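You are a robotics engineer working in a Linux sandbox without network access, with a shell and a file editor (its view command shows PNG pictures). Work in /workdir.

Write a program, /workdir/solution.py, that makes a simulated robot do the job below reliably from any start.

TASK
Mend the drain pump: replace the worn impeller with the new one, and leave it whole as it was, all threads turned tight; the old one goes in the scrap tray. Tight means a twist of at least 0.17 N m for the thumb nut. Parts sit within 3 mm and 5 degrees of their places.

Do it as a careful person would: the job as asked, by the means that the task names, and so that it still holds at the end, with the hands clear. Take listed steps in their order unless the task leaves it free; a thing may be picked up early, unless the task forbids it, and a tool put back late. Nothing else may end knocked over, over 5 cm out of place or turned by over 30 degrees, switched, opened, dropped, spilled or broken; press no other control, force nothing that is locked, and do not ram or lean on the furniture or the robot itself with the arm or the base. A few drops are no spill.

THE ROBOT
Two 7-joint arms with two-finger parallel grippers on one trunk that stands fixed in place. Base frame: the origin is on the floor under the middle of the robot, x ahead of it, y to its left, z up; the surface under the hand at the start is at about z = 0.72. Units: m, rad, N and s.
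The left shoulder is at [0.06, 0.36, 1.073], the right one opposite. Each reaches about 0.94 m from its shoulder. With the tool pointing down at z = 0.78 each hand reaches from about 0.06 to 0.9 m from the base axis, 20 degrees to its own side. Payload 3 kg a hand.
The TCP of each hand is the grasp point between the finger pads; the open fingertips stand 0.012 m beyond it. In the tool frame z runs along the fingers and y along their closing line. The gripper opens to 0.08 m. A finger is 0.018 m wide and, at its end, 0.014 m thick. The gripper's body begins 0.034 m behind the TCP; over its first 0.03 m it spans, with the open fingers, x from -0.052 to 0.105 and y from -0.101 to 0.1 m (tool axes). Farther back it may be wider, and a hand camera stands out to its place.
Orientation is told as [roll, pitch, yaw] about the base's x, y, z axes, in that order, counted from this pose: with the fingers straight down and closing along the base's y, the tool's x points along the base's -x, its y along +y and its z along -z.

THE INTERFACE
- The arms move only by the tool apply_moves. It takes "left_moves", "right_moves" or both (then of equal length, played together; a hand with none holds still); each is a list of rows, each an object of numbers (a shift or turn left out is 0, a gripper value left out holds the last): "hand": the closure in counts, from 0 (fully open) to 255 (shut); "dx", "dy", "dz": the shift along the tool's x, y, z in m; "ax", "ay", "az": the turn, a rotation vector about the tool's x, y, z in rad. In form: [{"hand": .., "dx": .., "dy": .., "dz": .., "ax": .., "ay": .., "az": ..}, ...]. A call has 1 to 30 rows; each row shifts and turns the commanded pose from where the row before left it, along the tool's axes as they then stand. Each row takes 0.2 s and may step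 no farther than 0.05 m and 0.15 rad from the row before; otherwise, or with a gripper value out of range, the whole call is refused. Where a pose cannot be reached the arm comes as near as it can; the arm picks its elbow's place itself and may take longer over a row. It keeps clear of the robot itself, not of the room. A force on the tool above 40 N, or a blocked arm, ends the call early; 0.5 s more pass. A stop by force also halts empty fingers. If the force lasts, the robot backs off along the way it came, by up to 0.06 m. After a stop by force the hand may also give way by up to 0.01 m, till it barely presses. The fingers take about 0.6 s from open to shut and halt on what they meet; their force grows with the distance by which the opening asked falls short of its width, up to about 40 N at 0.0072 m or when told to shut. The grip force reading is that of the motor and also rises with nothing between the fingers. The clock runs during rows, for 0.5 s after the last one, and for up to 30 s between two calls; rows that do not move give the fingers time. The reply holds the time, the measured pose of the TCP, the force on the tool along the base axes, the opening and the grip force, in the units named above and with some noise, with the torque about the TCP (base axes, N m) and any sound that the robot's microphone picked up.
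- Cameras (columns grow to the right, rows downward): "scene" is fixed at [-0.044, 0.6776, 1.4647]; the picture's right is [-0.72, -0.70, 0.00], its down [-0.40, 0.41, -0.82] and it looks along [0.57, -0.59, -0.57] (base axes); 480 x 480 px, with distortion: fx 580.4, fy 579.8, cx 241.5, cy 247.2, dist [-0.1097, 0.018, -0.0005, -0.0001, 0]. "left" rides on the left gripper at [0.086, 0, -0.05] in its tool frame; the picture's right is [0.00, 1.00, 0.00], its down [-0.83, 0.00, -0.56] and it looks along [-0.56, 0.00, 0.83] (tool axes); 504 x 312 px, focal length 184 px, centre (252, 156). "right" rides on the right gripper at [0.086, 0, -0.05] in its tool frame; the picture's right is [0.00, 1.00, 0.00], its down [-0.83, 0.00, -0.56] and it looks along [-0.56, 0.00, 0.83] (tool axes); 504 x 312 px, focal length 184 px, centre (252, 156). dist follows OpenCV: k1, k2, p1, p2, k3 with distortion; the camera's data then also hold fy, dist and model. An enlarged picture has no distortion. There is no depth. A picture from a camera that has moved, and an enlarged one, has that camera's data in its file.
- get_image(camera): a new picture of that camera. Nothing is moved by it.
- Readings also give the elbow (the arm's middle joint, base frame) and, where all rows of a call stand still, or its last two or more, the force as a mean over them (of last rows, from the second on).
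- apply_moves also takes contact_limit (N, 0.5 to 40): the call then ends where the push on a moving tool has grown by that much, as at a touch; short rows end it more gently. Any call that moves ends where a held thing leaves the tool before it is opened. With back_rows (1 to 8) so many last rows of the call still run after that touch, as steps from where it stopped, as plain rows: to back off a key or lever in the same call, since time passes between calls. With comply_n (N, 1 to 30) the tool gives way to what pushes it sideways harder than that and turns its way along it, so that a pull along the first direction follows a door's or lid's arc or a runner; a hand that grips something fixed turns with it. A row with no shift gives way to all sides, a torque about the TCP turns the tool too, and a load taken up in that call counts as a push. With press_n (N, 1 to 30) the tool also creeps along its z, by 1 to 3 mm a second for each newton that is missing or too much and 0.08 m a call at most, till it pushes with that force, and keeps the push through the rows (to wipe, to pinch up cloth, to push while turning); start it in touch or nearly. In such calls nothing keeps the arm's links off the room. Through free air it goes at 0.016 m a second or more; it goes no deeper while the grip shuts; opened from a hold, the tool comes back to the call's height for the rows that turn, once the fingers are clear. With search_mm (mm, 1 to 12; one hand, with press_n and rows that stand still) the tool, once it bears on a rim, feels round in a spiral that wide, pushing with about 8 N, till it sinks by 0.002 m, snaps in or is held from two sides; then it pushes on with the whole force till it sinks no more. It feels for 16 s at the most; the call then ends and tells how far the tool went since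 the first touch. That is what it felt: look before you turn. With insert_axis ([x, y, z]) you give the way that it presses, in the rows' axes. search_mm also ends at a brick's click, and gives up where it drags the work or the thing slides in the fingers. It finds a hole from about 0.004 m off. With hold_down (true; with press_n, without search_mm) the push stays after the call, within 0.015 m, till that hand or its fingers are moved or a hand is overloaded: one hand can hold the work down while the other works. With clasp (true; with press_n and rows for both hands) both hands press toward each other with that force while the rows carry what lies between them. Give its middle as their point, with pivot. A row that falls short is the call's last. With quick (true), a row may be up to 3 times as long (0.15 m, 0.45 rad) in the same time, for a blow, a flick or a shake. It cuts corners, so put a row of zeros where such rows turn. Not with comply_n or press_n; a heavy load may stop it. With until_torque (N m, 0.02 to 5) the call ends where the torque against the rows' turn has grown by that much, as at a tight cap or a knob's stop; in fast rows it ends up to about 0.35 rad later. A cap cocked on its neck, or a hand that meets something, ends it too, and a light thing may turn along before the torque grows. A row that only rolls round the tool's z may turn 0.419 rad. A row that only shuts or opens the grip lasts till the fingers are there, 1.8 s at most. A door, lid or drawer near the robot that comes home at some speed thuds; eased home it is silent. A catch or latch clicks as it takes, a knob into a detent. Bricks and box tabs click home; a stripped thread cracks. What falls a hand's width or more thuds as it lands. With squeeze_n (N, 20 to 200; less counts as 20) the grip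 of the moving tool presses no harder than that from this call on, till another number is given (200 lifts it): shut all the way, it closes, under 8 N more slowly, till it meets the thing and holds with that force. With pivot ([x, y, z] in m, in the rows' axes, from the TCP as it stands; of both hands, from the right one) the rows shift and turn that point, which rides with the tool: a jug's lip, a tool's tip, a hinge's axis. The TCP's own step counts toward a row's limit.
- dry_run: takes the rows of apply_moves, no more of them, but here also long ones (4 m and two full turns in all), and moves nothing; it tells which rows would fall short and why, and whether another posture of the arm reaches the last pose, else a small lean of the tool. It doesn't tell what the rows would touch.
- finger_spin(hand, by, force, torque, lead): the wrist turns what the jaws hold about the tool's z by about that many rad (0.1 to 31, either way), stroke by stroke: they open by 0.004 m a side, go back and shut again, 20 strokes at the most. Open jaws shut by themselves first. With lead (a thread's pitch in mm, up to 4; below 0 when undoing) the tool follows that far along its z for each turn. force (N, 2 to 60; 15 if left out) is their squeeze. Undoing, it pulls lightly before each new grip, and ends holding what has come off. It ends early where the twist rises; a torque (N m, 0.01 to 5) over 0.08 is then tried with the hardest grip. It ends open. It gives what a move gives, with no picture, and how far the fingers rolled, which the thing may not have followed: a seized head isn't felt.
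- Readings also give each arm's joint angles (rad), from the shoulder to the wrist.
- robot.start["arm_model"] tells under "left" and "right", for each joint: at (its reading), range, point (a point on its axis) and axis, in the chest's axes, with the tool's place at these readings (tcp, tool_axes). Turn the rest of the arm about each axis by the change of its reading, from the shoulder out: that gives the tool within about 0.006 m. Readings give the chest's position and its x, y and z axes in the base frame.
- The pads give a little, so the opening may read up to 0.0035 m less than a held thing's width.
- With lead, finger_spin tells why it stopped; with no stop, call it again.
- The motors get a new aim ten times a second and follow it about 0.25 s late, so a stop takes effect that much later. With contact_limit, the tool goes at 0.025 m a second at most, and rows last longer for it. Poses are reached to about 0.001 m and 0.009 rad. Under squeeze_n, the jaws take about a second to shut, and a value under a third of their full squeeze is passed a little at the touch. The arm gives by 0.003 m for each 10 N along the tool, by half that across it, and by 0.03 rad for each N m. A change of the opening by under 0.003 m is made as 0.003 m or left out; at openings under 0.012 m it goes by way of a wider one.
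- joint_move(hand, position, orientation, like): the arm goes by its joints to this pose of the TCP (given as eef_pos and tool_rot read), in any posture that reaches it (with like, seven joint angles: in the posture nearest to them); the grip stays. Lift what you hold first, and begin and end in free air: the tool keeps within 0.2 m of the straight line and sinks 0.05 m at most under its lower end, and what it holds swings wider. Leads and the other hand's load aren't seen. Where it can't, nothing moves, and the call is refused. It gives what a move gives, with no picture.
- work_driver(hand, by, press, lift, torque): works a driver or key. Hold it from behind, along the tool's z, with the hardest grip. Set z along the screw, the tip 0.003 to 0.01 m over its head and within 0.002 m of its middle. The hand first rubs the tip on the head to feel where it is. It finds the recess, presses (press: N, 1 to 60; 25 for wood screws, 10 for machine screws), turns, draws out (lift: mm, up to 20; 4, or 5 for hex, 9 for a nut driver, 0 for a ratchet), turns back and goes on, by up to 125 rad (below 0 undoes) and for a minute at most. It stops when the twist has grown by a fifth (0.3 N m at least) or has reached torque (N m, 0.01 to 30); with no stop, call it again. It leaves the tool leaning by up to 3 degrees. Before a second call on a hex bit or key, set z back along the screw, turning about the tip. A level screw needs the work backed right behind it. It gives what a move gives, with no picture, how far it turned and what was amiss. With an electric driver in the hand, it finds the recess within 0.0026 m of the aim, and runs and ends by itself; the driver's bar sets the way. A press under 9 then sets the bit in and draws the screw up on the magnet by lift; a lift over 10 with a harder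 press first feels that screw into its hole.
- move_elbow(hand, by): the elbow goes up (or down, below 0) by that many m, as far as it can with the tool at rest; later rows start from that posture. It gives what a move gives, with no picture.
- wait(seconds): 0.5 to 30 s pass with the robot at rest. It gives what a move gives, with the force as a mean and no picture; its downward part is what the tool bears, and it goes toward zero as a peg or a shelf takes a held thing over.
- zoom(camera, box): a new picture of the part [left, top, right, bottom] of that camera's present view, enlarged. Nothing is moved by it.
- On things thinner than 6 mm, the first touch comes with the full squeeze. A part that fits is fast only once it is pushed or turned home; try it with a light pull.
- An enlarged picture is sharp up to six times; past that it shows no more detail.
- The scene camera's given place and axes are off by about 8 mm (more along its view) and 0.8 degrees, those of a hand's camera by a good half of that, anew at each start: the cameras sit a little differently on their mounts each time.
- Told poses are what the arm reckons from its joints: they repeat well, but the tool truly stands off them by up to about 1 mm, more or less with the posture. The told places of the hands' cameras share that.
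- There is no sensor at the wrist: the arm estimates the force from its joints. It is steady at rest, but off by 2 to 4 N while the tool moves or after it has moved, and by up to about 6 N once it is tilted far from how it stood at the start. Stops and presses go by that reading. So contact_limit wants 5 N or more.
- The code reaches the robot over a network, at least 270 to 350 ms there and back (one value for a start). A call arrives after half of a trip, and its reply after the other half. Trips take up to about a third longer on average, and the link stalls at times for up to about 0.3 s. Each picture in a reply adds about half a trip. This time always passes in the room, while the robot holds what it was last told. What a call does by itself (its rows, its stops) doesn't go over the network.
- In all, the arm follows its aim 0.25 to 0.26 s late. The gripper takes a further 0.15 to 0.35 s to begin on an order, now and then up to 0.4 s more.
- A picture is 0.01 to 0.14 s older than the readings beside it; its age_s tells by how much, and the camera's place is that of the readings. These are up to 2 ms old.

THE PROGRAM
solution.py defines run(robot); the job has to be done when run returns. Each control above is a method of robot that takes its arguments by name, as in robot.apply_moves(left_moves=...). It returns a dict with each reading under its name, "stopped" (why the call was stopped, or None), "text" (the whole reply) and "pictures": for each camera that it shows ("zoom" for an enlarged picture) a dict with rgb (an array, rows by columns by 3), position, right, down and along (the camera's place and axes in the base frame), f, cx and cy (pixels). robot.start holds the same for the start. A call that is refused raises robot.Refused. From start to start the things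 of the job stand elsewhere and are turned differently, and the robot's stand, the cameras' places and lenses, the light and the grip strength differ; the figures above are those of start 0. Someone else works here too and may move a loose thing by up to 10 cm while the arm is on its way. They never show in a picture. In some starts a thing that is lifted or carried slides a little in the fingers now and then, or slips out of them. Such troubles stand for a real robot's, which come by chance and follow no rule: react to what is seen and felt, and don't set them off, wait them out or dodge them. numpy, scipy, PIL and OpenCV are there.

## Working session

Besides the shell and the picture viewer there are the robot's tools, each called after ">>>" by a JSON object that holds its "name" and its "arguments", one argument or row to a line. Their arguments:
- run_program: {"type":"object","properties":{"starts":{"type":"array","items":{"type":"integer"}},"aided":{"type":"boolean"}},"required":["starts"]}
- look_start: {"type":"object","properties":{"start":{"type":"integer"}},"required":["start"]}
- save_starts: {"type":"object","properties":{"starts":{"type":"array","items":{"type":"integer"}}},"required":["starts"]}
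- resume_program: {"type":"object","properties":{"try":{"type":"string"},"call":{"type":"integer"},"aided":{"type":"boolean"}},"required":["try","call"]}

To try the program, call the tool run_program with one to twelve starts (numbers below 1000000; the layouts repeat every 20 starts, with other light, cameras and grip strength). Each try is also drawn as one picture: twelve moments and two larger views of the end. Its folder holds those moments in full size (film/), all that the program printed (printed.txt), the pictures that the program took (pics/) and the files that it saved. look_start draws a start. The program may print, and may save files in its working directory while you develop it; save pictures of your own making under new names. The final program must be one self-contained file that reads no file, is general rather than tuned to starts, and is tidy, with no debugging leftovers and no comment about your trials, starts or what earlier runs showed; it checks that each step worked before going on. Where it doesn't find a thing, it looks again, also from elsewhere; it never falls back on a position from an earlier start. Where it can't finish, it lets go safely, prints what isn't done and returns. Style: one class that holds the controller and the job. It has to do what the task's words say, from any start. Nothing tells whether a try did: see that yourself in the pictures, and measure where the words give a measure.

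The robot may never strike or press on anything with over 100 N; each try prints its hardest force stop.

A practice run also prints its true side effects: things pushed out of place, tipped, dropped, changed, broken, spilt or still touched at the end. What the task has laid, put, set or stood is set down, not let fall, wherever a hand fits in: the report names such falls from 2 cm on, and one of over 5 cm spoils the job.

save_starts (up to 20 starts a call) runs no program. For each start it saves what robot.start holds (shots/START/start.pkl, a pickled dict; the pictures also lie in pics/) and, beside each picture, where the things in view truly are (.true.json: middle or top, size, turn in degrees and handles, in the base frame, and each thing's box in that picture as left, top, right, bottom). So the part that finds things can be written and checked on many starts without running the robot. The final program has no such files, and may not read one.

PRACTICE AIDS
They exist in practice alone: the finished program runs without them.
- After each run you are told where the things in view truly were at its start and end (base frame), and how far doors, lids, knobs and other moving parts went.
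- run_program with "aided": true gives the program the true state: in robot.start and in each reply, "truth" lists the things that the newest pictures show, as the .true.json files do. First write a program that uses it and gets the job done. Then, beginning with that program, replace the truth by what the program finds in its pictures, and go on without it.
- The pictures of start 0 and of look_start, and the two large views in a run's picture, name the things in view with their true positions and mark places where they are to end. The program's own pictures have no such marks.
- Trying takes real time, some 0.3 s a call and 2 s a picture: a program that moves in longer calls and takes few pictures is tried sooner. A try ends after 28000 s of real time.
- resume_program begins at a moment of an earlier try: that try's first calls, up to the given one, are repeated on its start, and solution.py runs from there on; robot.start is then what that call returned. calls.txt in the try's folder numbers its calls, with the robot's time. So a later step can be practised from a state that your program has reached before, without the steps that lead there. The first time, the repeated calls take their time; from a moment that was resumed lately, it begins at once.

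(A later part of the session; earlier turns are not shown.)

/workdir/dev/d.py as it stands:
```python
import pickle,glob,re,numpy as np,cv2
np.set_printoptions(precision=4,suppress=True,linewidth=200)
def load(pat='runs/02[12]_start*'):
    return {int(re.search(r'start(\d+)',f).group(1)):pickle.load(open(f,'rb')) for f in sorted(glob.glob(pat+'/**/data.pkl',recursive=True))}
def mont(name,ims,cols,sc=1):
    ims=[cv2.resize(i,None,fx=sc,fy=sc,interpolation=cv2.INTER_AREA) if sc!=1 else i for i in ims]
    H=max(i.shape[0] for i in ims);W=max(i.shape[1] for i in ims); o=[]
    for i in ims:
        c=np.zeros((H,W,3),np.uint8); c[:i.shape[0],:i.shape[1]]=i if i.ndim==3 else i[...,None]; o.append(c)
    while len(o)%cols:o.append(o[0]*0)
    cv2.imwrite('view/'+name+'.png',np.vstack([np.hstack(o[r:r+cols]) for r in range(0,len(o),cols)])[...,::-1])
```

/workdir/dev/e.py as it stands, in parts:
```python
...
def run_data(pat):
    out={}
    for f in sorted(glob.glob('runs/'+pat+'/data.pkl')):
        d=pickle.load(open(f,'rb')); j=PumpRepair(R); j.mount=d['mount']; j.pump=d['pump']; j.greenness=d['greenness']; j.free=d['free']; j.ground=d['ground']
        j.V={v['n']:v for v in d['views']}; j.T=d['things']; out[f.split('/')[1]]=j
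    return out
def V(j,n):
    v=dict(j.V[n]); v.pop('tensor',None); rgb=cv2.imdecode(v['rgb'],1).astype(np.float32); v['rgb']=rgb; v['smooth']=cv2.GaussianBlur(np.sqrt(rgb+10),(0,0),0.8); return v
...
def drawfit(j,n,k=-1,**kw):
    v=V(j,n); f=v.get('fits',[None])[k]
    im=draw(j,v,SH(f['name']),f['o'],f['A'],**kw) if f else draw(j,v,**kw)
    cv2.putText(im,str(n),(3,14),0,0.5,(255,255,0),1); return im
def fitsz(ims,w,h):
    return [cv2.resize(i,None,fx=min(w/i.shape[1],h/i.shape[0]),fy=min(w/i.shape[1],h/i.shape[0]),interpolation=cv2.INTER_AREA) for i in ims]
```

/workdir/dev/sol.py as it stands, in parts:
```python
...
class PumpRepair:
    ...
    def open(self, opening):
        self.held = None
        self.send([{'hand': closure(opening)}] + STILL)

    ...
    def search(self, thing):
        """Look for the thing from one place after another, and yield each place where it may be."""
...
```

>>> {"name": "run_program", "arguments": {
  "starts": [1,2,3,4,6,7,8,9,10,11,14,15],
  "aided": true
}}

```text
start 1: the program ran to its end; ended at 1521 s after 543 calls; force stops 0; side effects: none; picture: runs/036_start1/film.png
truly, at the start (base frame, m): new impeller middle [0.419, -0.045, 0.735], turned -81.0 degrees; yellow strainer middle [0.39, 0.08, 0.809], turned -90.0 degrees; grey pump cover middle [0.405, 0.08, 0.822], turned -90.0 degrees; thumb nut middle [0.45, 0.08, 0.801], turned -90.0 degrees; thumb nut middle [0.36, 0.132, 0.801], turned -90.0 degrees; thumb nut middle [0.36, 0.028, 0.801], turned -90.0 degrees; scrap tray top [0.551, -0.145, 0.724], turned -57.0 degrees; pump leaflet middle [0.646, 0.212, 0.853], turned -78.0 degrees; scrap tray middle [0.551, -0.145, 0.735], turned -57.0 degrees
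truly, at the end (base frame, m): yellow strainer middle [0.39, 0.08, 0.809], turned -90.0 degrees; grey pump cover middle [0.405, 0.08, 0.822], turned -90.0 degrees; thumb nut middle [0.346, 0.105, 0.729], turned -175.0 degrees; thumb nut middle [0.293, -0.074, 0.729], turned 104.0 degrees; thumb nut middle [0.244, 0.082, 0.729], turned -14.0 degrees; worn impeller middle [0.549, -0.146, 0.739], turned -74.0 degrees; scrap tray top [0.551, -0.145, 0.724], turned -57.0 degrees
Trying again: the thumb nut 1 slipped out of the fingers.
Stopped: the thumb nut 1 is not to be found. Not done: refit thumb nut 1; refit thumb nut 2; refit thumb nut 3; tighten thumb nut 3; tighten thumb nut 2; tighten thumb nut 1.

start 2: the program ran to its end; ended at 2339 s after 812 calls; force stops 1, the hardest at 40 N; side effects: none; picture: runs/036_start2/film.png
truly, at the start (base frame, m): new impeller middle [0.501, 0.249, 0.735], turned 116.0 degrees; yellow strainer middle [0.39, 0.23, 0.809], turned -90.0 degrees; grey pump cover middle [0.405, 0.23, 0.822], turned -90.0 degrees; thumb nut middle [0.45, 0.23, 0.801], turned -90.0 degrees; thumb nut middle [0.36, 0.282, 0.801], turned -90.0 degrees; thumb nut middle [0.36, 0.178, 0.801], turned -90.0 degrees; scrap tray top [0.395, 0.031, 0.724], turned -113.0 degrees; scrap tray middle [0.395, 0.031, 0.735], turned -113.0 degrees; pump leaflet middle [0.74, 0.216, 0.853], turned -98.0 degrees
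truly, at the end (base frame, m): yellow strainer middle [0.39, 0.23, 0.809], turned -90.0 degrees; grey pump cover middle [0.406, 0.23, 0.822], turned -90.0 degrees; thumb nut middle [0.45, 0.23, 0.801], turned -108.0 degrees; thumb nut middle [0.36, 0.282, 0.801], turned -27.0 degrees; thumb nut middle [0.36, 0.178, 0.801], turned -9.0 degrees; worn impeller middle [0.395, 0.031, 0.739], turned -105.0 degrees; scrap tray top [0.395, 0.031, 0.724], turned -113.0 degrees
Trying again: the cover slipped out of the fingers.
The pump is mended.

start 3: the program ran to its end; ended at 2493 s after 898 calls; force stops 0; side effects: none; picture: runs/036_start3/film.png
truly, at the start (base frame, m): new impeller middle [0.422, -0.173, 0.735], turned 66.0 degrees; yellow strainer middle [0.44, 0.13, 0.809], turned -90.0 degrees; grey pump cover middle [0.455, 0.13, 0.822], turned -90.0 degrees; thumb nut middle [0.5, 0.13, 0.801], turned -90.0 degrees; thumb nut middle [0.41, 0.182, 0.801], turned -90.0 degrees; thumb nut middle [0.41, 0.078, 0.801], turned -90.0 degrees; scrap tray top [0.389, -0.061, 0.724], turned 9.0 degrees; pump leaflet middle [0.73, -0.004, 0.853], turned -100.0 degrees
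truly, at the end (base frame, m): yellow strainer middle [0.44, 0.13, 0.809], turned -90.0 degrees; grey pump cover middle [0.456, 0.131, 0.822], turned -90.0 degrees; thumb nut middle [0.5, 0.13, 0.801], turned -98.0 degrees; thumb nut middle [0.41, 0.182, 0.801], turned 1.0 degrees; thumb nut middle [0.41, 0.078, 0.801], turned -29.0 degrees; worn impeller middle [0.388, -0.061, 0.739], turned -105.0 degrees; scrap tray top [0.389, -0.061, 0.724], turned 9.0 degrees
Trying again: the new impeller has to be gripped anew.
Trying again: the new impeller has to be gripped anew.
The pump is mended.

start 4: the program ran to its end; ended at 2210 s after 730 calls; force stops 0; side effects: none; picture: runs/036_start4/film.png
truly, at the start (base frame, m): new impeller middle [0.557, 0.119, 0.735], turned -37.0 degrees; yellow strainer middle [0.44, 0.08, 0.809], turned -90.0 degrees; grey pump cover middle [0.455, 0.08, 0.822], turned -90.0 degrees; thumb nut middle [0.5, 0.08, 0.801], turned -90.0 degrees; thumb nut middle [0.41, 0.132, 0.801], turned -90.0 degrees; thumb nut middle [0.41, 0.028, 0.801], turned -90.0 degrees; scrap tray top [0.377, -0.092, 0.724], turned 0.0 degrees; scrap tray middle [0.377, -0.092, 0.735], turned 0.0 degrees; pump leaflet middle [0.742, 0.07, 0.853], turned -96.0 degrees
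truly, at the end (base frame, m): yellow strainer middle [0.44, 0.081, 0.809], turned -90.0 degrees; grey pump cover middle [0.456, 0.081, 0.822], turned -90.0 degrees; thumb nut middle [0.5, 0.08, 0.801], turned -108.0 degrees; thumb nut middle [0.41, 0.132, 0.801], turned -18.0 degrees; thumb nut middle [0.41, 0.028, 0.801], turned -28.0 degrees; worn impeller middle [0.375, -0.091, 0.739], turned -105.0 degrees; scrap tray top [0.377, -0.092, 0.724], turned 0.0 degrees
The pump is mended.

start 6: the program ran to its end; ended at 1313 s after 488 calls; force stops 0; side effects: none; picture: runs/036_start6/film.png
truly, at the start (base frame, m): new impeller middle [0.346, 0.157, 0.735], turned 34.0 degrees; grey pump cover middle [0.455, 0.18, 0.822], turned -90.0 degrees; thumb nut middle [0.5, 0.18, 0.801], turned -90.0 degrees; thumb nut middle [0.41, 0.232, 0.801], turned -90.0 degrees; thumb nut middle [0.41, 0.128, 0.801], turned -90.0 degrees; scrap tray top [0.478, -0.057, 0.724], turned 142.0 degrees; scrap tray middle [0.478, -0.057, 0.735], turned 142.0 degrees; pump leaflet middle [0.736, 0.293, 0.853], turned -108.0 degrees
truly, at the end (base frame, m): new impeller middle [0.44, 0.18, 0.779], turned 29.0 degrees; wear plate middle [0.347, 0.01, 0.74], turned -98.0 degrees; yellow strainer middle [0.556, 0.237, 0.742], turned -90.0 degrees; grey pump cover middle [0.499, 0.404, 0.755], turned -95.0 degrees; red shaft cap middle [0.44, 0.18, 0.802], turned -90.0 degrees; thumb nut middle [0.556, 0.31, 0.729], turned -105.0 degrees; thumb nut middle [0.328, 0.034, 0.729], turned 123.0 degrees; thumb nut middle [0.569, 0.058, 0.729], turned 13.0 degrees; worn impeller middle [0.479, -0.058, 0.739], turned -106.0 degrees; scrap tray top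 [0.478, -0.057, 0.724], turned 142.0 degrees
Trying again: the cover slipped out of the fingers.
Trying again: the wear plate slipped out of the fingers.
Stopped: the wear plate is not to be found. Not done: refit wear plate; refit strainer; refit cover; refit thumb nut 1; refit thumb nut 2; refit thumb nut 3; tighten thumb nut 3; tighten thumb nut 2; tighten thumb nut 1.

start 7: the program ran to its end; ended at 1388 s after 485 calls; force stops 0; side effects: none; picture: runs/036_start7/film.png
truly, at the start (base frame, m): new impeller middle [0.459, 0.132, 0.735], turned -31.0 degrees; yellow strainer middle [0.59, 0.13, 0.809], turned -90.0 degrees; grey pump cover middle [0.605, 0.13, 0.822], turned -90.0 degrees; thumb nut middle [0.65, 0.13, 0.801], turned -90.0 degrees; thumb nut middle [0.56, 0.182, 0.801], turned -90.0 degrees; thumb nut middle [0.56, 0.078, 0.801], turned -90.0 degrees; scrap tray top [0.603, -0.206, 0.724], turned -22.0 degrees; scrap tray middle [0.603, -0.206, 0.735], turned -22.0 degrees; pump leaflet middle [0.803, 0.238, 0.853], turned -83.0 degrees
truly, at the end (base frame, m): new impeller middle [0.59, 0.13, 0.779], turned -30.0 degrees; wear plate middle [0.537, -0.047, 0.74], turned -77.0 degrees; yellow strainer middle [0.616, -0.015, 0.742], turned -90.0 degrees; grey pump cover middle [0.607, 0.309, 0.755], turned -90.0 degrees; red shaft cap middle [0.59, 0.13, 0.802], turned -90.0 degrees; thumb nut middle [0.472, 0.01, 0.729], turned -162.0 degrees; thumb nut middle [0.473, 0.261, 0.729], turned 29.0 degrees; thumb nut middle [0.543, -0.014, 0.729], turned 3.0 degrees; worn impeller middle [0.604, -0.205, 0.739], turned -75.0 degrees; scrap tray top [0.603, -0.206, 0.724], turned -22.0 degrees
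Trying again: the wear plate slipped out of the fingers.
Stopped: the wear plate is not to be found. Not done: refit wear plate; refit strainer; refit cover; refit thumb nut 1; refit thumb nut 2; refit thumb nut 3; tighten thumb nut 3; tighten thumb nut 2; tighten thumb nut 1.

start 8: the program ran to its end; ended at 2448 s after 839 calls; force stops 0; side effects: none; picture: runs/036_start8/film.png
truly, at the start (base frame, m): new impeller middle [0.325, -0.006, 0.735], turned -73.0 degrees; yellow strainer middle [0.39, 0.18, 0.809], turned -90.0 degrees; grey pump cover middle [0.405, 0.18, 0.822], turned -90.0 degrees; thumb nut middle [0.45, 0.18, 0.801], turned -90.0 degrees; thumb nut middle [0.36, 0.232, 0.801], turned -90.0 degrees; thumb nut middle [0.36, 0.128, 0.801], turned -90.0 degrees; scrap tray top [0.422, -0.13, 0.724], turned -167.0 degrees; pump leaflet middle [0.655, 0.194, 0.853], turned -91.0 degrees; scrap tray middle [0.422, -0.13, 0.735], turned -167.0 degrees
truly, at the end (base frame, m): yellow strainer middle [0.39, 0.18, 0.809], turned -90.0 degrees; grey pump cover middle [0.406, 0.18, 0.822], turned -90.0 degrees; thumb nut middle [0.45, 0.18, 0.801], turned -105.0 degrees; thumb nut middle [0.36, 0.232, 0.801], turned -23.0 degrees; thumb nut middle [0.36, 0.128, 0.801], turned -13.0 degrees; worn impeller middle [0.42, -0.13, 0.739], turned -74.0 degrees; scrap tray top [0.422, -0.13, 0.724], turned -167.0 degrees
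Trying again: the thumb nut 2 slipped out of the fingers.
The pump is mended.

start 9: the program ran to its end; ended at 2269 s after 737 calls; force stops 1, the hardest at 50 N; side effects: none; picture: runs/036_start9/film.png
truly, at the start (base frame, m): new impeller middle [0.352, -0.087, 0.735], turned -52.0 degrees; yellow strainer middle [0.44, 0.03, 0.809], turned -90.0 degrees; grey pump cover middle [0.455, 0.03, 0.822], turned -90.0 degrees; thumb nut middle [0.5, 0.03, 0.801], turned -90.0 degrees; thumb nut middle [0.41, 0.082, 0.801], turned -90.0 degrees; thumb nut middle [0.41, -0.022, 0.801], turned -90.0 degrees; scrap tray top [0.525, -0.17, 0.724], turned 45.0 degrees; scrap tray middle [0.525, -0.17, 0.735], turned 45.0 degrees; pump leaflet middle [0.785, 0.142, 0.853], turned -101.0 degrees
truly, at the end (base frame, m): yellow strainer middle [0.44, 0.03, 0.809], turned -90.0 degrees; grey pump cover middle [0.456, 0.031, 0.822], turned -90.0 degrees; thumb nut middle [0.5, 0.03, 0.801], turned -107.0 degrees; thumb nut middle [0.41, 0.082, 0.801], turned -22.0 degrees; thumb nut middle [0.41, -0.022, 0.801], turned -34.0 degrees; worn impeller middle [0.524, -0.17, 0.739], turned -105.0 degrees; scrap tray top [0.525, -0.17, 0.724], turned 45.0 degrees
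The pump is mended.

start 10: the program ran to its end; ended at 2241 s after 747 calls; force stops 1, the hardest at 77 N; side effects: none; picture: runs/036_start10/film.png
truly, at the start (base frame, m): new impeller middle [0.301, 0.065, 0.735], turned 147.0 degrees; yellow strainer middle [0.39, 0.13, 0.809], turned -90.0 degrees; grey pump cover middle [0.405, 0.13, 0.822], turned -90.0 degrees; thumb nut middle [0.45, 0.13, 0.801], turned -90.0 degrees; thumb nut middle [0.36, 0.182, 0.801], turned -90.0 degrees; thumb nut middle [0.36, 0.078, 0.801], turned -90.0 degrees; scrap tray top [0.394, -0.13, 0.724], turned -44.0 degrees; pump leaflet middle [0.69, 0.224, 0.853], turned -84.0 degrees; scrap tray middle [0.394, -0.13, 0.735], turned -44.0 degrees
truly, at the end (base frame, m): yellow strainer middle [0.389, 0.129, 0.809], turned -90.0 degrees; grey pump cover middle [0.406, 0.13, 0.822], turned -91.0 degrees; thumb nut middle [0.45, 0.13, 0.801], turned -103.0 degrees; thumb nut middle [0.36, 0.182, 0.801], turned -5.0 degrees; thumb nut middle [0.36, 0.078, 0.801], turned -22.0 degrees; worn impeller middle [0.393, -0.13, 0.739], turned -74.0 degrees; scrap tray top [0.394, -0.13, 0.724], turned -44.0 degrees
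The pump is mended.

start 11: the program ran to its end; ended at 2552 s after 793 calls; force stops 1, the hardest at 40 N; side effects: none; picture: runs/036_start11/film.png
truly, at the start (base frame, m): new impeller middle [0.499, 0.382, 0.735], turned 57.0 degrees; yellow strainer middle [0.44, 0.23, 0.809], turned -90.0 degrees; grey pump cover middle [0.455, 0.23, 0.822], turned -90.0 degrees; thumb nut middle [0.5, 0.23, 0.801], turned -90.0 degrees; thumb nut middle [0.41, 0.282, 0.801], turned -90.0 degrees; thumb nut middle [0.41, 0.178, 0.801], turned -90.0 degrees; scrap tray top [0.351, 0.057, 0.724], turned 127.0 degrees; scrap tray middle [0.351, 0.057, 0.735], turned 127.0 degrees; pump leaflet middle [0.659, 0.339, 0.853], turned -90.0 degrees
truly, at the end (base frame, m): yellow strainer middle [0.44, 0.23, 0.809], turned -90.0 degrees; grey pump cover middle [0.456, 0.23, 0.822], turned -90.0 degrees; thumb nut middle [0.5, 0.23, 0.801], turned 171.0 degrees; thumb nut middle [0.41, 0.282, 0.801], turned -49.0 degrees; thumb nut middle [0.41, 0.178, 0.801], turned -94.0 degrees; worn impeller middle [0.352, 0.057, 0.739], turned -105.0 degrees; scrap tray top [0.351, 0.057, 0.724], turned 127.0 degrees; pump leaflet middle [0.659, 0.339, 0.853], turned -90.0 degrees
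Trying again: the new impeller slipped out of the fingers.
The pump is mended.

start 14: the program ran to its end; ended at 2332 s after 762 calls; force stops 0; side effects: none; picture: runs/036_start14/film.png
truly, at the start (base frame, m): new impeller middle [0.409, -0.035, 0.735], turned 154.0 degrees; yellow strainer middle [0.44, 0.08, 0.809], turned -90.0 degrees; grey pump cover middle [0.455, 0.08, 0.822], turned -90.0 degrees; thumb nut middle [0.5, 0.08, 0.801], turned -90.0 degrees; thumb nut middle [0.41, 0.132, 0.801], turned -90.0 degrees; thumb nut middle [0.41, 0.028, 0.801], turned -90.0 degrees; scrap tray top [0.458, -0.217, 0.724], turned 39.0 degrees; pump leaflet middle [0.71, 0.198, 0.853], turned -82.0 degrees; scrap tray middle [0.458, -0.217, 0.735], turned 39.0 degrees
truly, at the end (base frame, m): grey pump cover middle [0.456, 0.081, 0.822], turned -90.0 degrees; thumb nut middle [0.5, 0.08, 0.801], turned -107.0 degrees; thumb nut middle [0.41, 0.132, 0.801], turned 1.0 degrees; thumb nut middle [0.41, 0.028, 0.801], turned -25.0 degrees; worn impeller middle [0.456, -0.217, 0.739], turned -74.0 degrees; scrap tray top [0.458, -0.217, 0.724], turned 39.0 degrees
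The pump is mended.

start 15: the program ran to its end; ended at 2547 s after 849 calls; force stops 0; side effects: none; picture: runs/036_start15/film.png
truly, at the start (base frame, m): new impeller middle [0.67, 0.057, 0.735], turned -104.0 degrees; yellow strainer middle [0.54, -0.02, 0.809], turned -90.0 degrees; grey pump cover middle [0.555, -0.02, 0.822], turned -90.0 degrees; thumb nut middle [0.6, -0.02, 0.801], turned -90.0 degrees; thumb nut middle [0.51, 0.032, 0.801], turned -90.0 degrees; thumb nut middle [0.51, -0.072, 0.801], turned -90.0 degrees; scrap tray top [0.69, -0.1, 0.724], turned 12.0 degrees; scrap tray middle [0.69, -0.1, 0.735], turned 12.0 degrees
truly, at the end (base frame, m): yellow strainer middle [0.54, -0.02, 0.809], turned -90.0 degrees; grey pump cover middle [0.556, -0.02, 0.822], turned -90.0 degrees; thumb nut middle [0.6, -0.02, 0.801], turned 138.0 degrees; thumb nut middle [0.51, 0.032, 0.801], turned -61.0 degrees; thumb nut middle [0.51, -0.072, 0.801], turned -145.0 degrees; worn impeller middle [0.688, -0.097, 0.739], turned -107.0 degrees; scrap tray top [0.69, -0.1, 0.724], turned 12.0 degrees
The pump is mended.
```

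```bash
cd /workdir; for s in 1 2 6 7 8 11; do echo "=== $s"; grep -B5 -A3 "left the tool" runs/036_start$s/log.txt | grep -v "look_at_hold\|fit note" | cut -c1-210; done
```

```text
=== 1
      fit measure pic 75 #497 [257.1, -2.2, 720.4] d [-0.15, 0.1, 0.39] yaw 144.4 lean 0.0 q 0.85 [([0.257, -0.002, 0.729], -110.0, 0)]
    feel_down left [0.7385, 10, 0.003] -> False tcp [257.3, -2.8, 738.1] yaw 0.0 F [-0.4, 1.0, 0.6] w 0.0381 g 0.0  
    note_hold left ['thumb nut 1', 0.0003] -> None tcp [257.2, -2.9, 738.3] yaw 0.0 F [-0.3, 0.7, 0.9] w 0.024 g 26.8  off [0.12, -0.03, 17.81]
      ! #502 apply_moves heard: thud | stopped in row 16 (left hand): the held thing left the tool; the commanded pose is now the measured one [0.3351, 0.0313, 0.887] [0.5, 0.4, 0.6] 0.0179
        truth [([0.346, 0.105, 0.729], -175.0, 0), ([0.293, -0.074, 0.729], 104.0, 0), ([0.244, 0.082, 0.729], -14.0, 0)]
        truth [([0.346, 0.105, 0.729], -175.0, 0), ([0.293, -0.074, 0.729], 104.0, 0), ([0.244, 0.082, 0.729], -14.0, 0)]
    travel raised LookupError('the thumb nut 1 slipped out of the fingers') #505
=== 2
    note_hold left ['cover', 0.0003] -> None tcp [390.3, 229.6, 828.4] yaw 0.1 F [1.3, 0.2, 1.1] w 0.0496 g 32.3  off [0.62, 0.04, 40.82]
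    pull_up left [0.03] -> True tcp [389.7, 230.1, 858.8] yaw 0.1 F [0.3, -1.5, -1.4] w 0.05 g 33.2  
    parking_place left ['cover', {'left'}] -> (array([0.472, 0.502, 0.72 ]), np.float64(0.0)) tcp [389.7, 230.1, 858.8] yaw 0.1 F [0.3, -1.5, -1.4] w 0.05 g 33.2  
      ! #248 apply_moves heard: thud | stopped in row 26 (left hand): the held thing left the tool; the commanded pose is now the measured one [0.4726, 0.5023, 0.8856] [0.5, -2.1, 1.1] 0.0145
        truth [([0.512, 0.498, 0.755], -90.0, 0)]
        truth [([0.512, 0.498, 0.755], -90.0, 0)]
    travel raised LookupError('the cover slipped out of the fingers') #251
=== 6
    note_hold left ['cover', 0.0003] -> None tcp [440.5, 179.3, 828.2] yaw -0.1 F [-0.4, 0.2, -1.1] w 0.0497 g 36.8  off [0.32, 0.08, 41.08]
    pull_up left [0.03] -> True tcp [440.6, 180.1, 857.8] yaw -0.1 F [0.0, 1.5, -2.2] w 0.05 g 37.3  
    parking_place left ['cover', {'left'}] -> (array([0.484, 0.406, 0.72 ]), np.float64(0.0)) tcp [440.6, 180.1, 857.8] yaw -0.1 F [0.0, 1.5, -2.2] w 0.05 g 37.3  
    travel left [[0.484, 0.406, 0.72], 0.0] -> None tcp [483.9, 405.7, 884.6] yaw -0.1 F [-0.7, 1.2, -1.2] w 0.05 g 37.2 q [0.26, -0.0, -0.37, 2.64, -0.01, 0.5, -0.1] 
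      ! #229 apply_moves stopped in row 21 (left hand): the held thing left the tool; the commanded pose is now the measured one [0.4844, 0.4056, 0.7843] [0.1, 1.4, 0.5] 0.0397
        truth [([0.512, 0.404, 0.755], -95.0, 0)]
        truth [([0.512, 0.404, 0.755], -95.0, 0)]
    feel_down raised LookupError('the cover slipped out of the fingers') #232
--
      fit measure pic 64 #405 [317.1, -50.2, 719.9] d [0.04, 0.08, -0.06] yaw -0.5 lean 0.0 q 0.87 [([0.316, -0.05, 0.731], -90.0, 0)]
    feel_down left [0.744, 10, 0.003] -> False tcp [317.2, -50.5, 744.5] yaw -0.0 F [0.0, 1.4, -1.2] w 0.0481 g 0.1  
    note_hold left ['wear plate', 0.0003] -> None tcp [317.7, -50.2, 744.6] yaw 0.0 F [-0.1, 1.7, -0.9] w 0.0311 g 37.3  off [0.6, 0.05, 24.46]
      ! #416 apply_moves heard: thud | stopped in row 7 (left hand): the held thing left the tool; the commanded pose is now the measured one [0.3513, 0.0124, 0.8455] [-0.4, 1.9, -0.6] 0.0
        truth [([0.347, 0.01, 0.74], -98.0, 20)]
        truth [([0.347, 0.01, 0.74], -98.0, 20)]
    travel raised LookupError('the wear plate slipped out of the fingers') #419
=== 7
      fit measure pic 59 #412 [482.7, -73.9, 720.4] d [-0.11, -0.02, 0.36] yaw -0.6 lean 0.0 q 0.94 [([0.483, -0.074, 0.731], -90.0, 0)]
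    feel_down left [0.744, 10, 0.003] -> False tcp [482.5, -74.5, 744.2] yaw 0.0 F [0.3, 2.0, 1.4] w 0.0483 g 0.0  
    note_hold left ['wear plate', 0.0003] -> None tcp [482.5, -74.6, 744.2] yaw 0.0 F [0.3, 2.0, 1.5] w 0.0311 g 43.5  off [-0.18, -0.04, 24.05]
      ! #417 apply_moves stopped in row 15 (left hand): the held thing left the tool; the commanded pose is now the measured one [0.5605, 0.0756, 0.8457] [0.6, 0.6, 0.3] 0.0
        truth [([0.537, -0.047, 0.74], -77.0, 19)]
        truth [([0.537, -0.047, 0.74], -77.0, 19)]
    travel raised LookupError('the wear plate slipped out of the fingers') #420
=== 8
    travel left [[0.36, 0.2322, 0.798], -1.6734] -> None tcp [359.2, 232.7, 835.8] yaw -95.9 F [-0.3, -0.5, 0.6] w 0.0239 g 27.6 q [-0.64, -0.14, 1.18, 2.94, 0.48, 0.28, -1.6] 
    hold_is_unchanged left ['thumb nut 2'] -> True tcp [360.0, 231.8, 827.0] yaw -95.9 F [-0.3, 0.3, -0.4] w 0.0239 g 27.1  
      ! #584 apply_moves stopped in row 14 (left hand): the force on the tool changed by as much as was asked; the commanded pose now lies on the row's lin [0.3602, 0.2323, 0.8174] [0.2, 0.0, 2.4] 0.0238
    feel_down left [0.8085, 6, 0.0008] -> True tcp [360.2, 232.3, 817.4] yaw -96.0 F [1.0, -0.3, 2.2] w 0.0238 g 26.7  
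      ! #598 apply_moves stopped in row 6 (left hand): the held thing left the tool; the commanded pose is now the measured one [0.3599, 0.2319, 0.829] [-1.0, -1.3, 0.4] 0.0134
        truth [([0.45, 0.18, 0.801], -106.0, 0), ([0.36, 0.232, 0.803], -111.0, 0), ([0.255, 0.106, 0.729], 16.0, 0)]
        truth [([0.45, 0.18, 0.801], -106.0, 0), ([0.36, 0.232, 0.803], -111.0, 0), ([0.255, 0.106, 0.729], 16.0, 0)]
    pull_up raised LookupError('the thumb nut 2 slipped out of the fingers') #601
=== 11
      fit measure pic 49 #336 [499.0, 382.5, 719.4] d [0.18, -0.08, -0.65] yaw -3.8 lean 0.0 q 0.90 [([0.499, 0.382, 0.735], 57.0, 0)]
    feel_down left [0.754, 10, 0.003] -> False tcp [499.4, 382.8, 754.0] yaw 11.5 F [-0.5, 0.5, 0.8] w 0.0272 g 0.1  
    note_hold left ['new impeller', 0.0003] -> None tcp [499.5, 382.8, 754.0] yaw 11.5 F [-0.4, 0.5, 0.9] w 0.0148 g 42.2  off [0.69, 0.01, 34.46]
      ! #347 apply_moves heard: thud | stopped in row 5 (left hand): the held thing left the tool; the commanded pose is now the measured one [0.4803, 0.3353, 0.8501] [-1.3, 0.8, 0.6] 0.0
        truth [([0.463, 0.359, 0.735], 38.0, 0), ([0.352, 0.057, 0.739], -105.0, 0)]
        truth [([0.463, 0.359, 0.735], 38.0, 0), ([0.352, 0.057, 0.739], -105.0, 0)]
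    travel raised LookupError('the new impeller slipped out of the fingers') #350
```

```bash
cd /workdir/dev; cat > q.py <<'E'
from e import *
J=run_data('036_start[167]'); ims=[]
for k,j in J.items():
    last=[n for n,v in j.V.items() if v.get('fits') and v['fits'][-1]['who']=='look_at_hold'][-1]
    ns=[n for n in j.V if n>last][:6]; print(k,ns)
    ims+=[drawfit(j,n) for n in ns]
mont('b',fitsz(ims,380,250),4); print('ok')
E
python q.py
```

```text
036_start1 [77, 78, 79, 80, 81, 82]
036_start6 [66, 67, 68, 69, 70, 71]
036_start7 [61, 62, 63, 64, 65, 66]
ok
```

View /workdir/view/b.png

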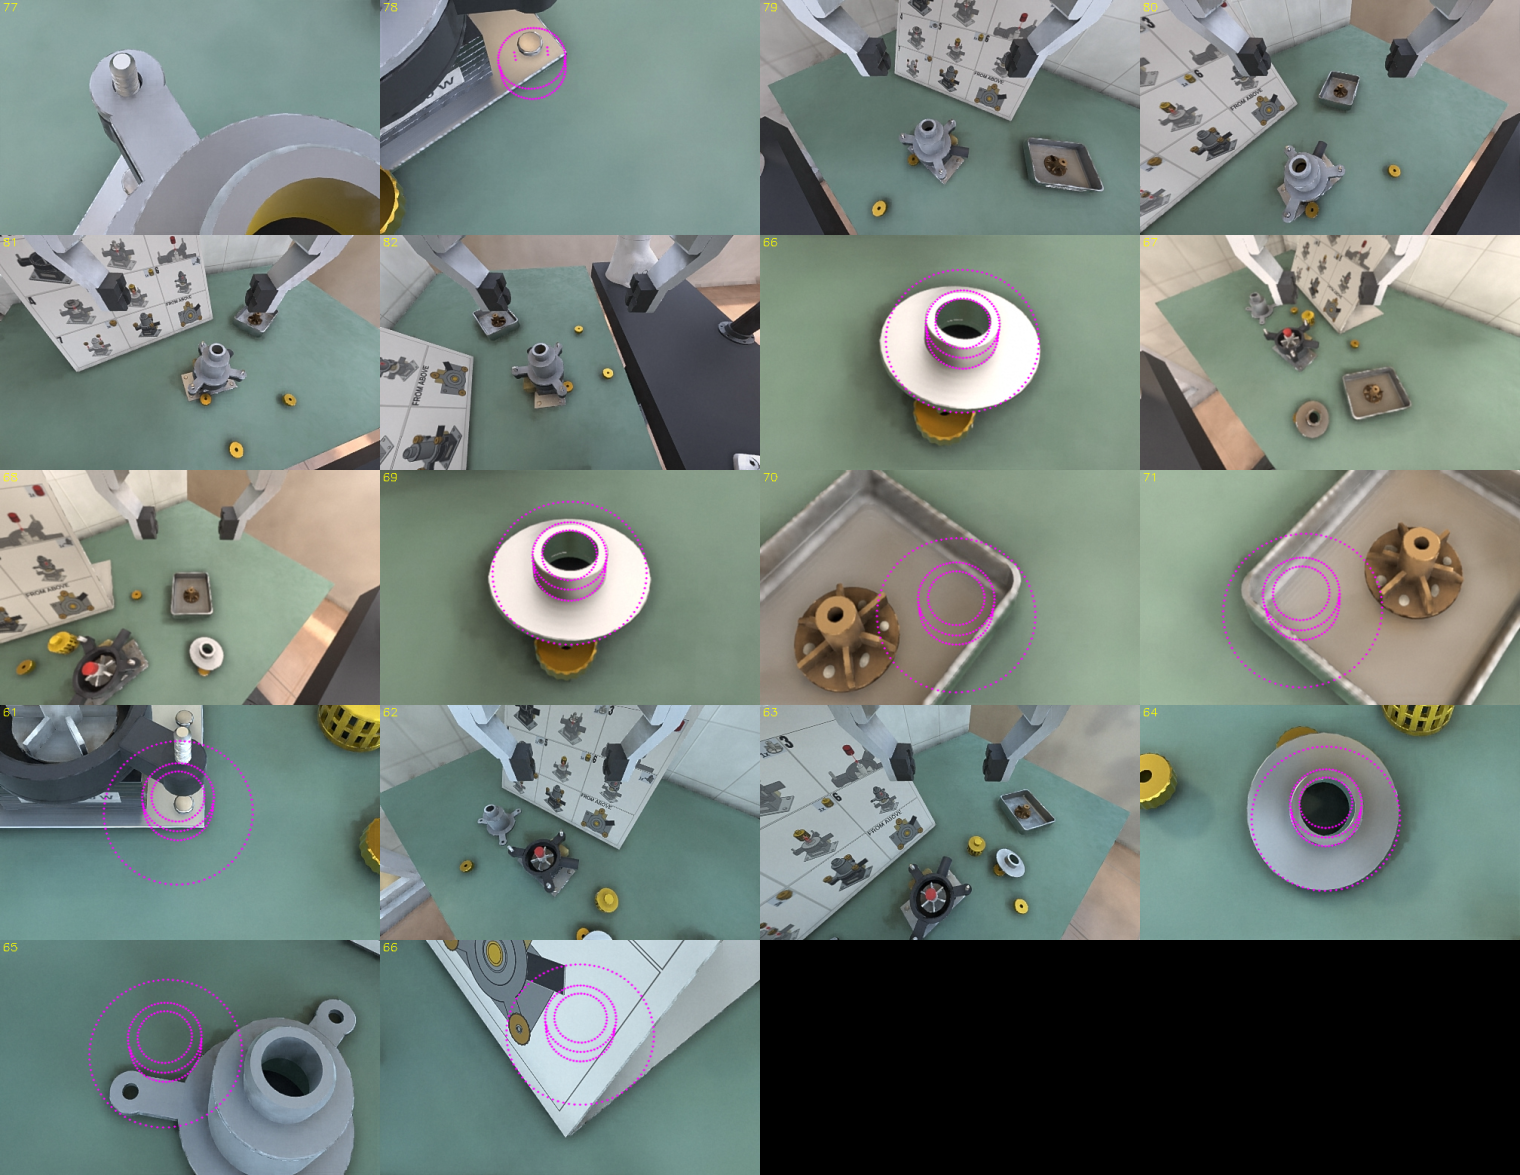

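```bash
cd /workdir; python - <<'E'
import glob,re
for f in sorted(glob.glob('runs/0[23]*/log.txt')):
    L=open(f).read().split('\n')
    for i,l in enumerate(L):
        if 'left the tool' in l and '!' in l:
            step=[x for x in L[:i] if x.startswith('==')]; hold=[x for x in L[:i] if 'note_hold' in x and 'tcp' in x]
            raised=[x.split()[0] for x in L[i:i+6] if 'raised' in x][:1]
            row=re.search(r'row (\d+)',l).group(1); pos=re.findall(r'\[([-\d., ]+)\]',l)[0]
            h=re.search(r'tcp (\[.*?\])',hold[-1]).group(1) if hold else ''
            print(f.split('/')[1],step[-1][3:].split(' t ')[0] if step else '',raised,'row',row,'at',pos,'from',h)
E
grep -c . runs/036_start*/log.txt | head -1; grep "stopped in row" runs/036_start{2,9,10,11}/log.txt | grep -v "as much as was asked\|left the tool" | cut -c1-260; grep -h "travel.* q \[" runs/036_start*/log.txt | sed 's/.* q \[//; s/\].*//' | awk -F', ' '{a=$3<0?-$3:$3; b[int(a*4)]++} END{for(i=0;i<12;i++) print i/4, b[i]}'
```

```text
024_start0 take off cover [] row 4 at 0.3895, 0.1308, 0.9002 from [390.3, 130.7, 828.8]
025_start6 take off strainer ['travel'] row 14 at 0.4868, 0.2792, 0.8674 from [440.3, 180.3, 834.2]
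025_start6 refit cover ['travel'] row 6 at 0.4841, 0.4303, 0.8274 from [484.4, 430.0, 761.9]
025_start6 refit thumb nut 3 ['travel'] row 4 at 0.3047, 0.2622, 0.7811 from [304.4, 262.3, 738.6]
027_start112 refit cover ['travel'] row 4 at 0.4966, -0.0987, 0.8049 from [496.9, -98.5, 761.4]
027_start112 refit thumb nut 2 ['travel'] row 5 at 0.4001, 0.1423, 0.7845 from [400.2, 142.3, 739.3]
027_start2 refit thumb nut 2 ['travel'] row 5 at 0.4965, 0.383, 0.786 from [496.8, 383.1, 738.3]
027_start2 refit thumb nut 2 ['travel'] row 5 at 0.4953, 0.3823, 0.7892 from [495.3, 382.6, 738.8]
027_start2 refit thumb nut 2 [] row 9 at 0.3606, 0.2807, 0.8157 from [359.9, 282.2, 818.0]
027_start2 refit thumb nut 2 [] row 8 at 0.3605, 0.2817, 0.8161 from [359.9, 282.2, 818.0]
027_start2 refit thumb nut 2 ['pull_up'] row 3 at 0.3597, 0.2818, 0.8184 from [359.9, 282.2, 818.0]
027_start5 take off thumb nut 3 ['pull_up'] row 8 at 0.3598, 0.0788, 0.832 from [359.6, 78.7, 818.5]
030_start15  ['travel'] row 17 at 0.4603, -0.1815, 0.8668 from [538.8, -19.9, 833.2]
032_start15  ['move'] row 16 at 0.4012, 0.0117, 0.8996 from 
034_start15  ['tip_up'] row 5 at 0.6418, 0.4424, 0.777 from 
034_start15  ['lower_leaning'] row 3 at 0.6402, 0.4419, 0.769 from [638.6, 444.0, 738.1]
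034_start15  ['feel_down'] row 10 at 0.4246, 0.0583, 0.7726 from [638.1, 444.0, 738.6]
035_start15  ['travel'] row 8 at 0.6453, 0.4337, 0.8498 from [645.5, 433.1, 767.2]
036_start1 refit thumb nut 1 ['travel'] row 16 at 0.3351, 0.0313, 0.887 from [257.2, -2.9, 738.3]
036_start11 fit the new impeller ['travel'] row 5 at 0.4803, 0.3353, 0.8501 from [499.5, 382.8, 754.0]
036_start2 take off cover ['travel'] row 26 at 0.4726, 0.5023, 0.8856 from [390.3, 229.6, 828.4]
036_start6 take off cover ['feel_down'] row 21 at 0.4844, 0.4056, 0.7843 from [440.5, 179.3, 828.2]
036_start6 refit wear plate ['travel'] row 7 at 0.3513, 0.0124, 0.8455 from [317.7, -50.2, 744.6]
036_start7 refit wear plate ['travel'] row 15 at 0.5605, 0.0756, 0.8457 from [482.5, -74.6, 744.2]
036_start8 refit thumb nut 2 ['pull_up'] row 6 at 0.3599, 0.2319, 0.829 from [482.9, 333.4, 738.8]
runs/036_start1/log.txt:275
runs/036_start2/log.txt:      ! #634 apply_moves stopped in row 3 (left hand): the force on the tool passed its limit at 40 N (the readings are from after the stop); the commanded [0.3601, 0.2823, 0.8182] [2.2, -0.7, 0.0] 0.0238
runs/036_start9/log.txt:      ! #363 apply_moves stopped in row 27 (left hand): the force on the tool passed its limit at 50 N (the readings are from after the stop); the commande [0.4413, 0.0294, 0.7898] [0.9, -2.2, 1.4] 0.0217
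runs/036_start10/log.txt:      ! #347 apply_moves stopped in row 26 (left hand): the force on the tool passed its limit at 77 N (the readings are from after the stop); the commande [0.3899, 0.1295, 0.7893] [-0.5, 0.1, 2.7] 0.0216
runs/036_start11/log.txt:      ! #156 apply_moves stopped in row 17 (left hand): the force on the tool passed its limit at 40 N (the readings are from after the stop); the commande [0.4835, -0.0143, 0.737] [-2.3, 0.3, 2.8] 0.0236
0 281
0.25 152
0.5 78
0.75 37
1 18
1.25 2
1.5 
1.75 5
2 5
2.25 2
2.5 
2.75 
```

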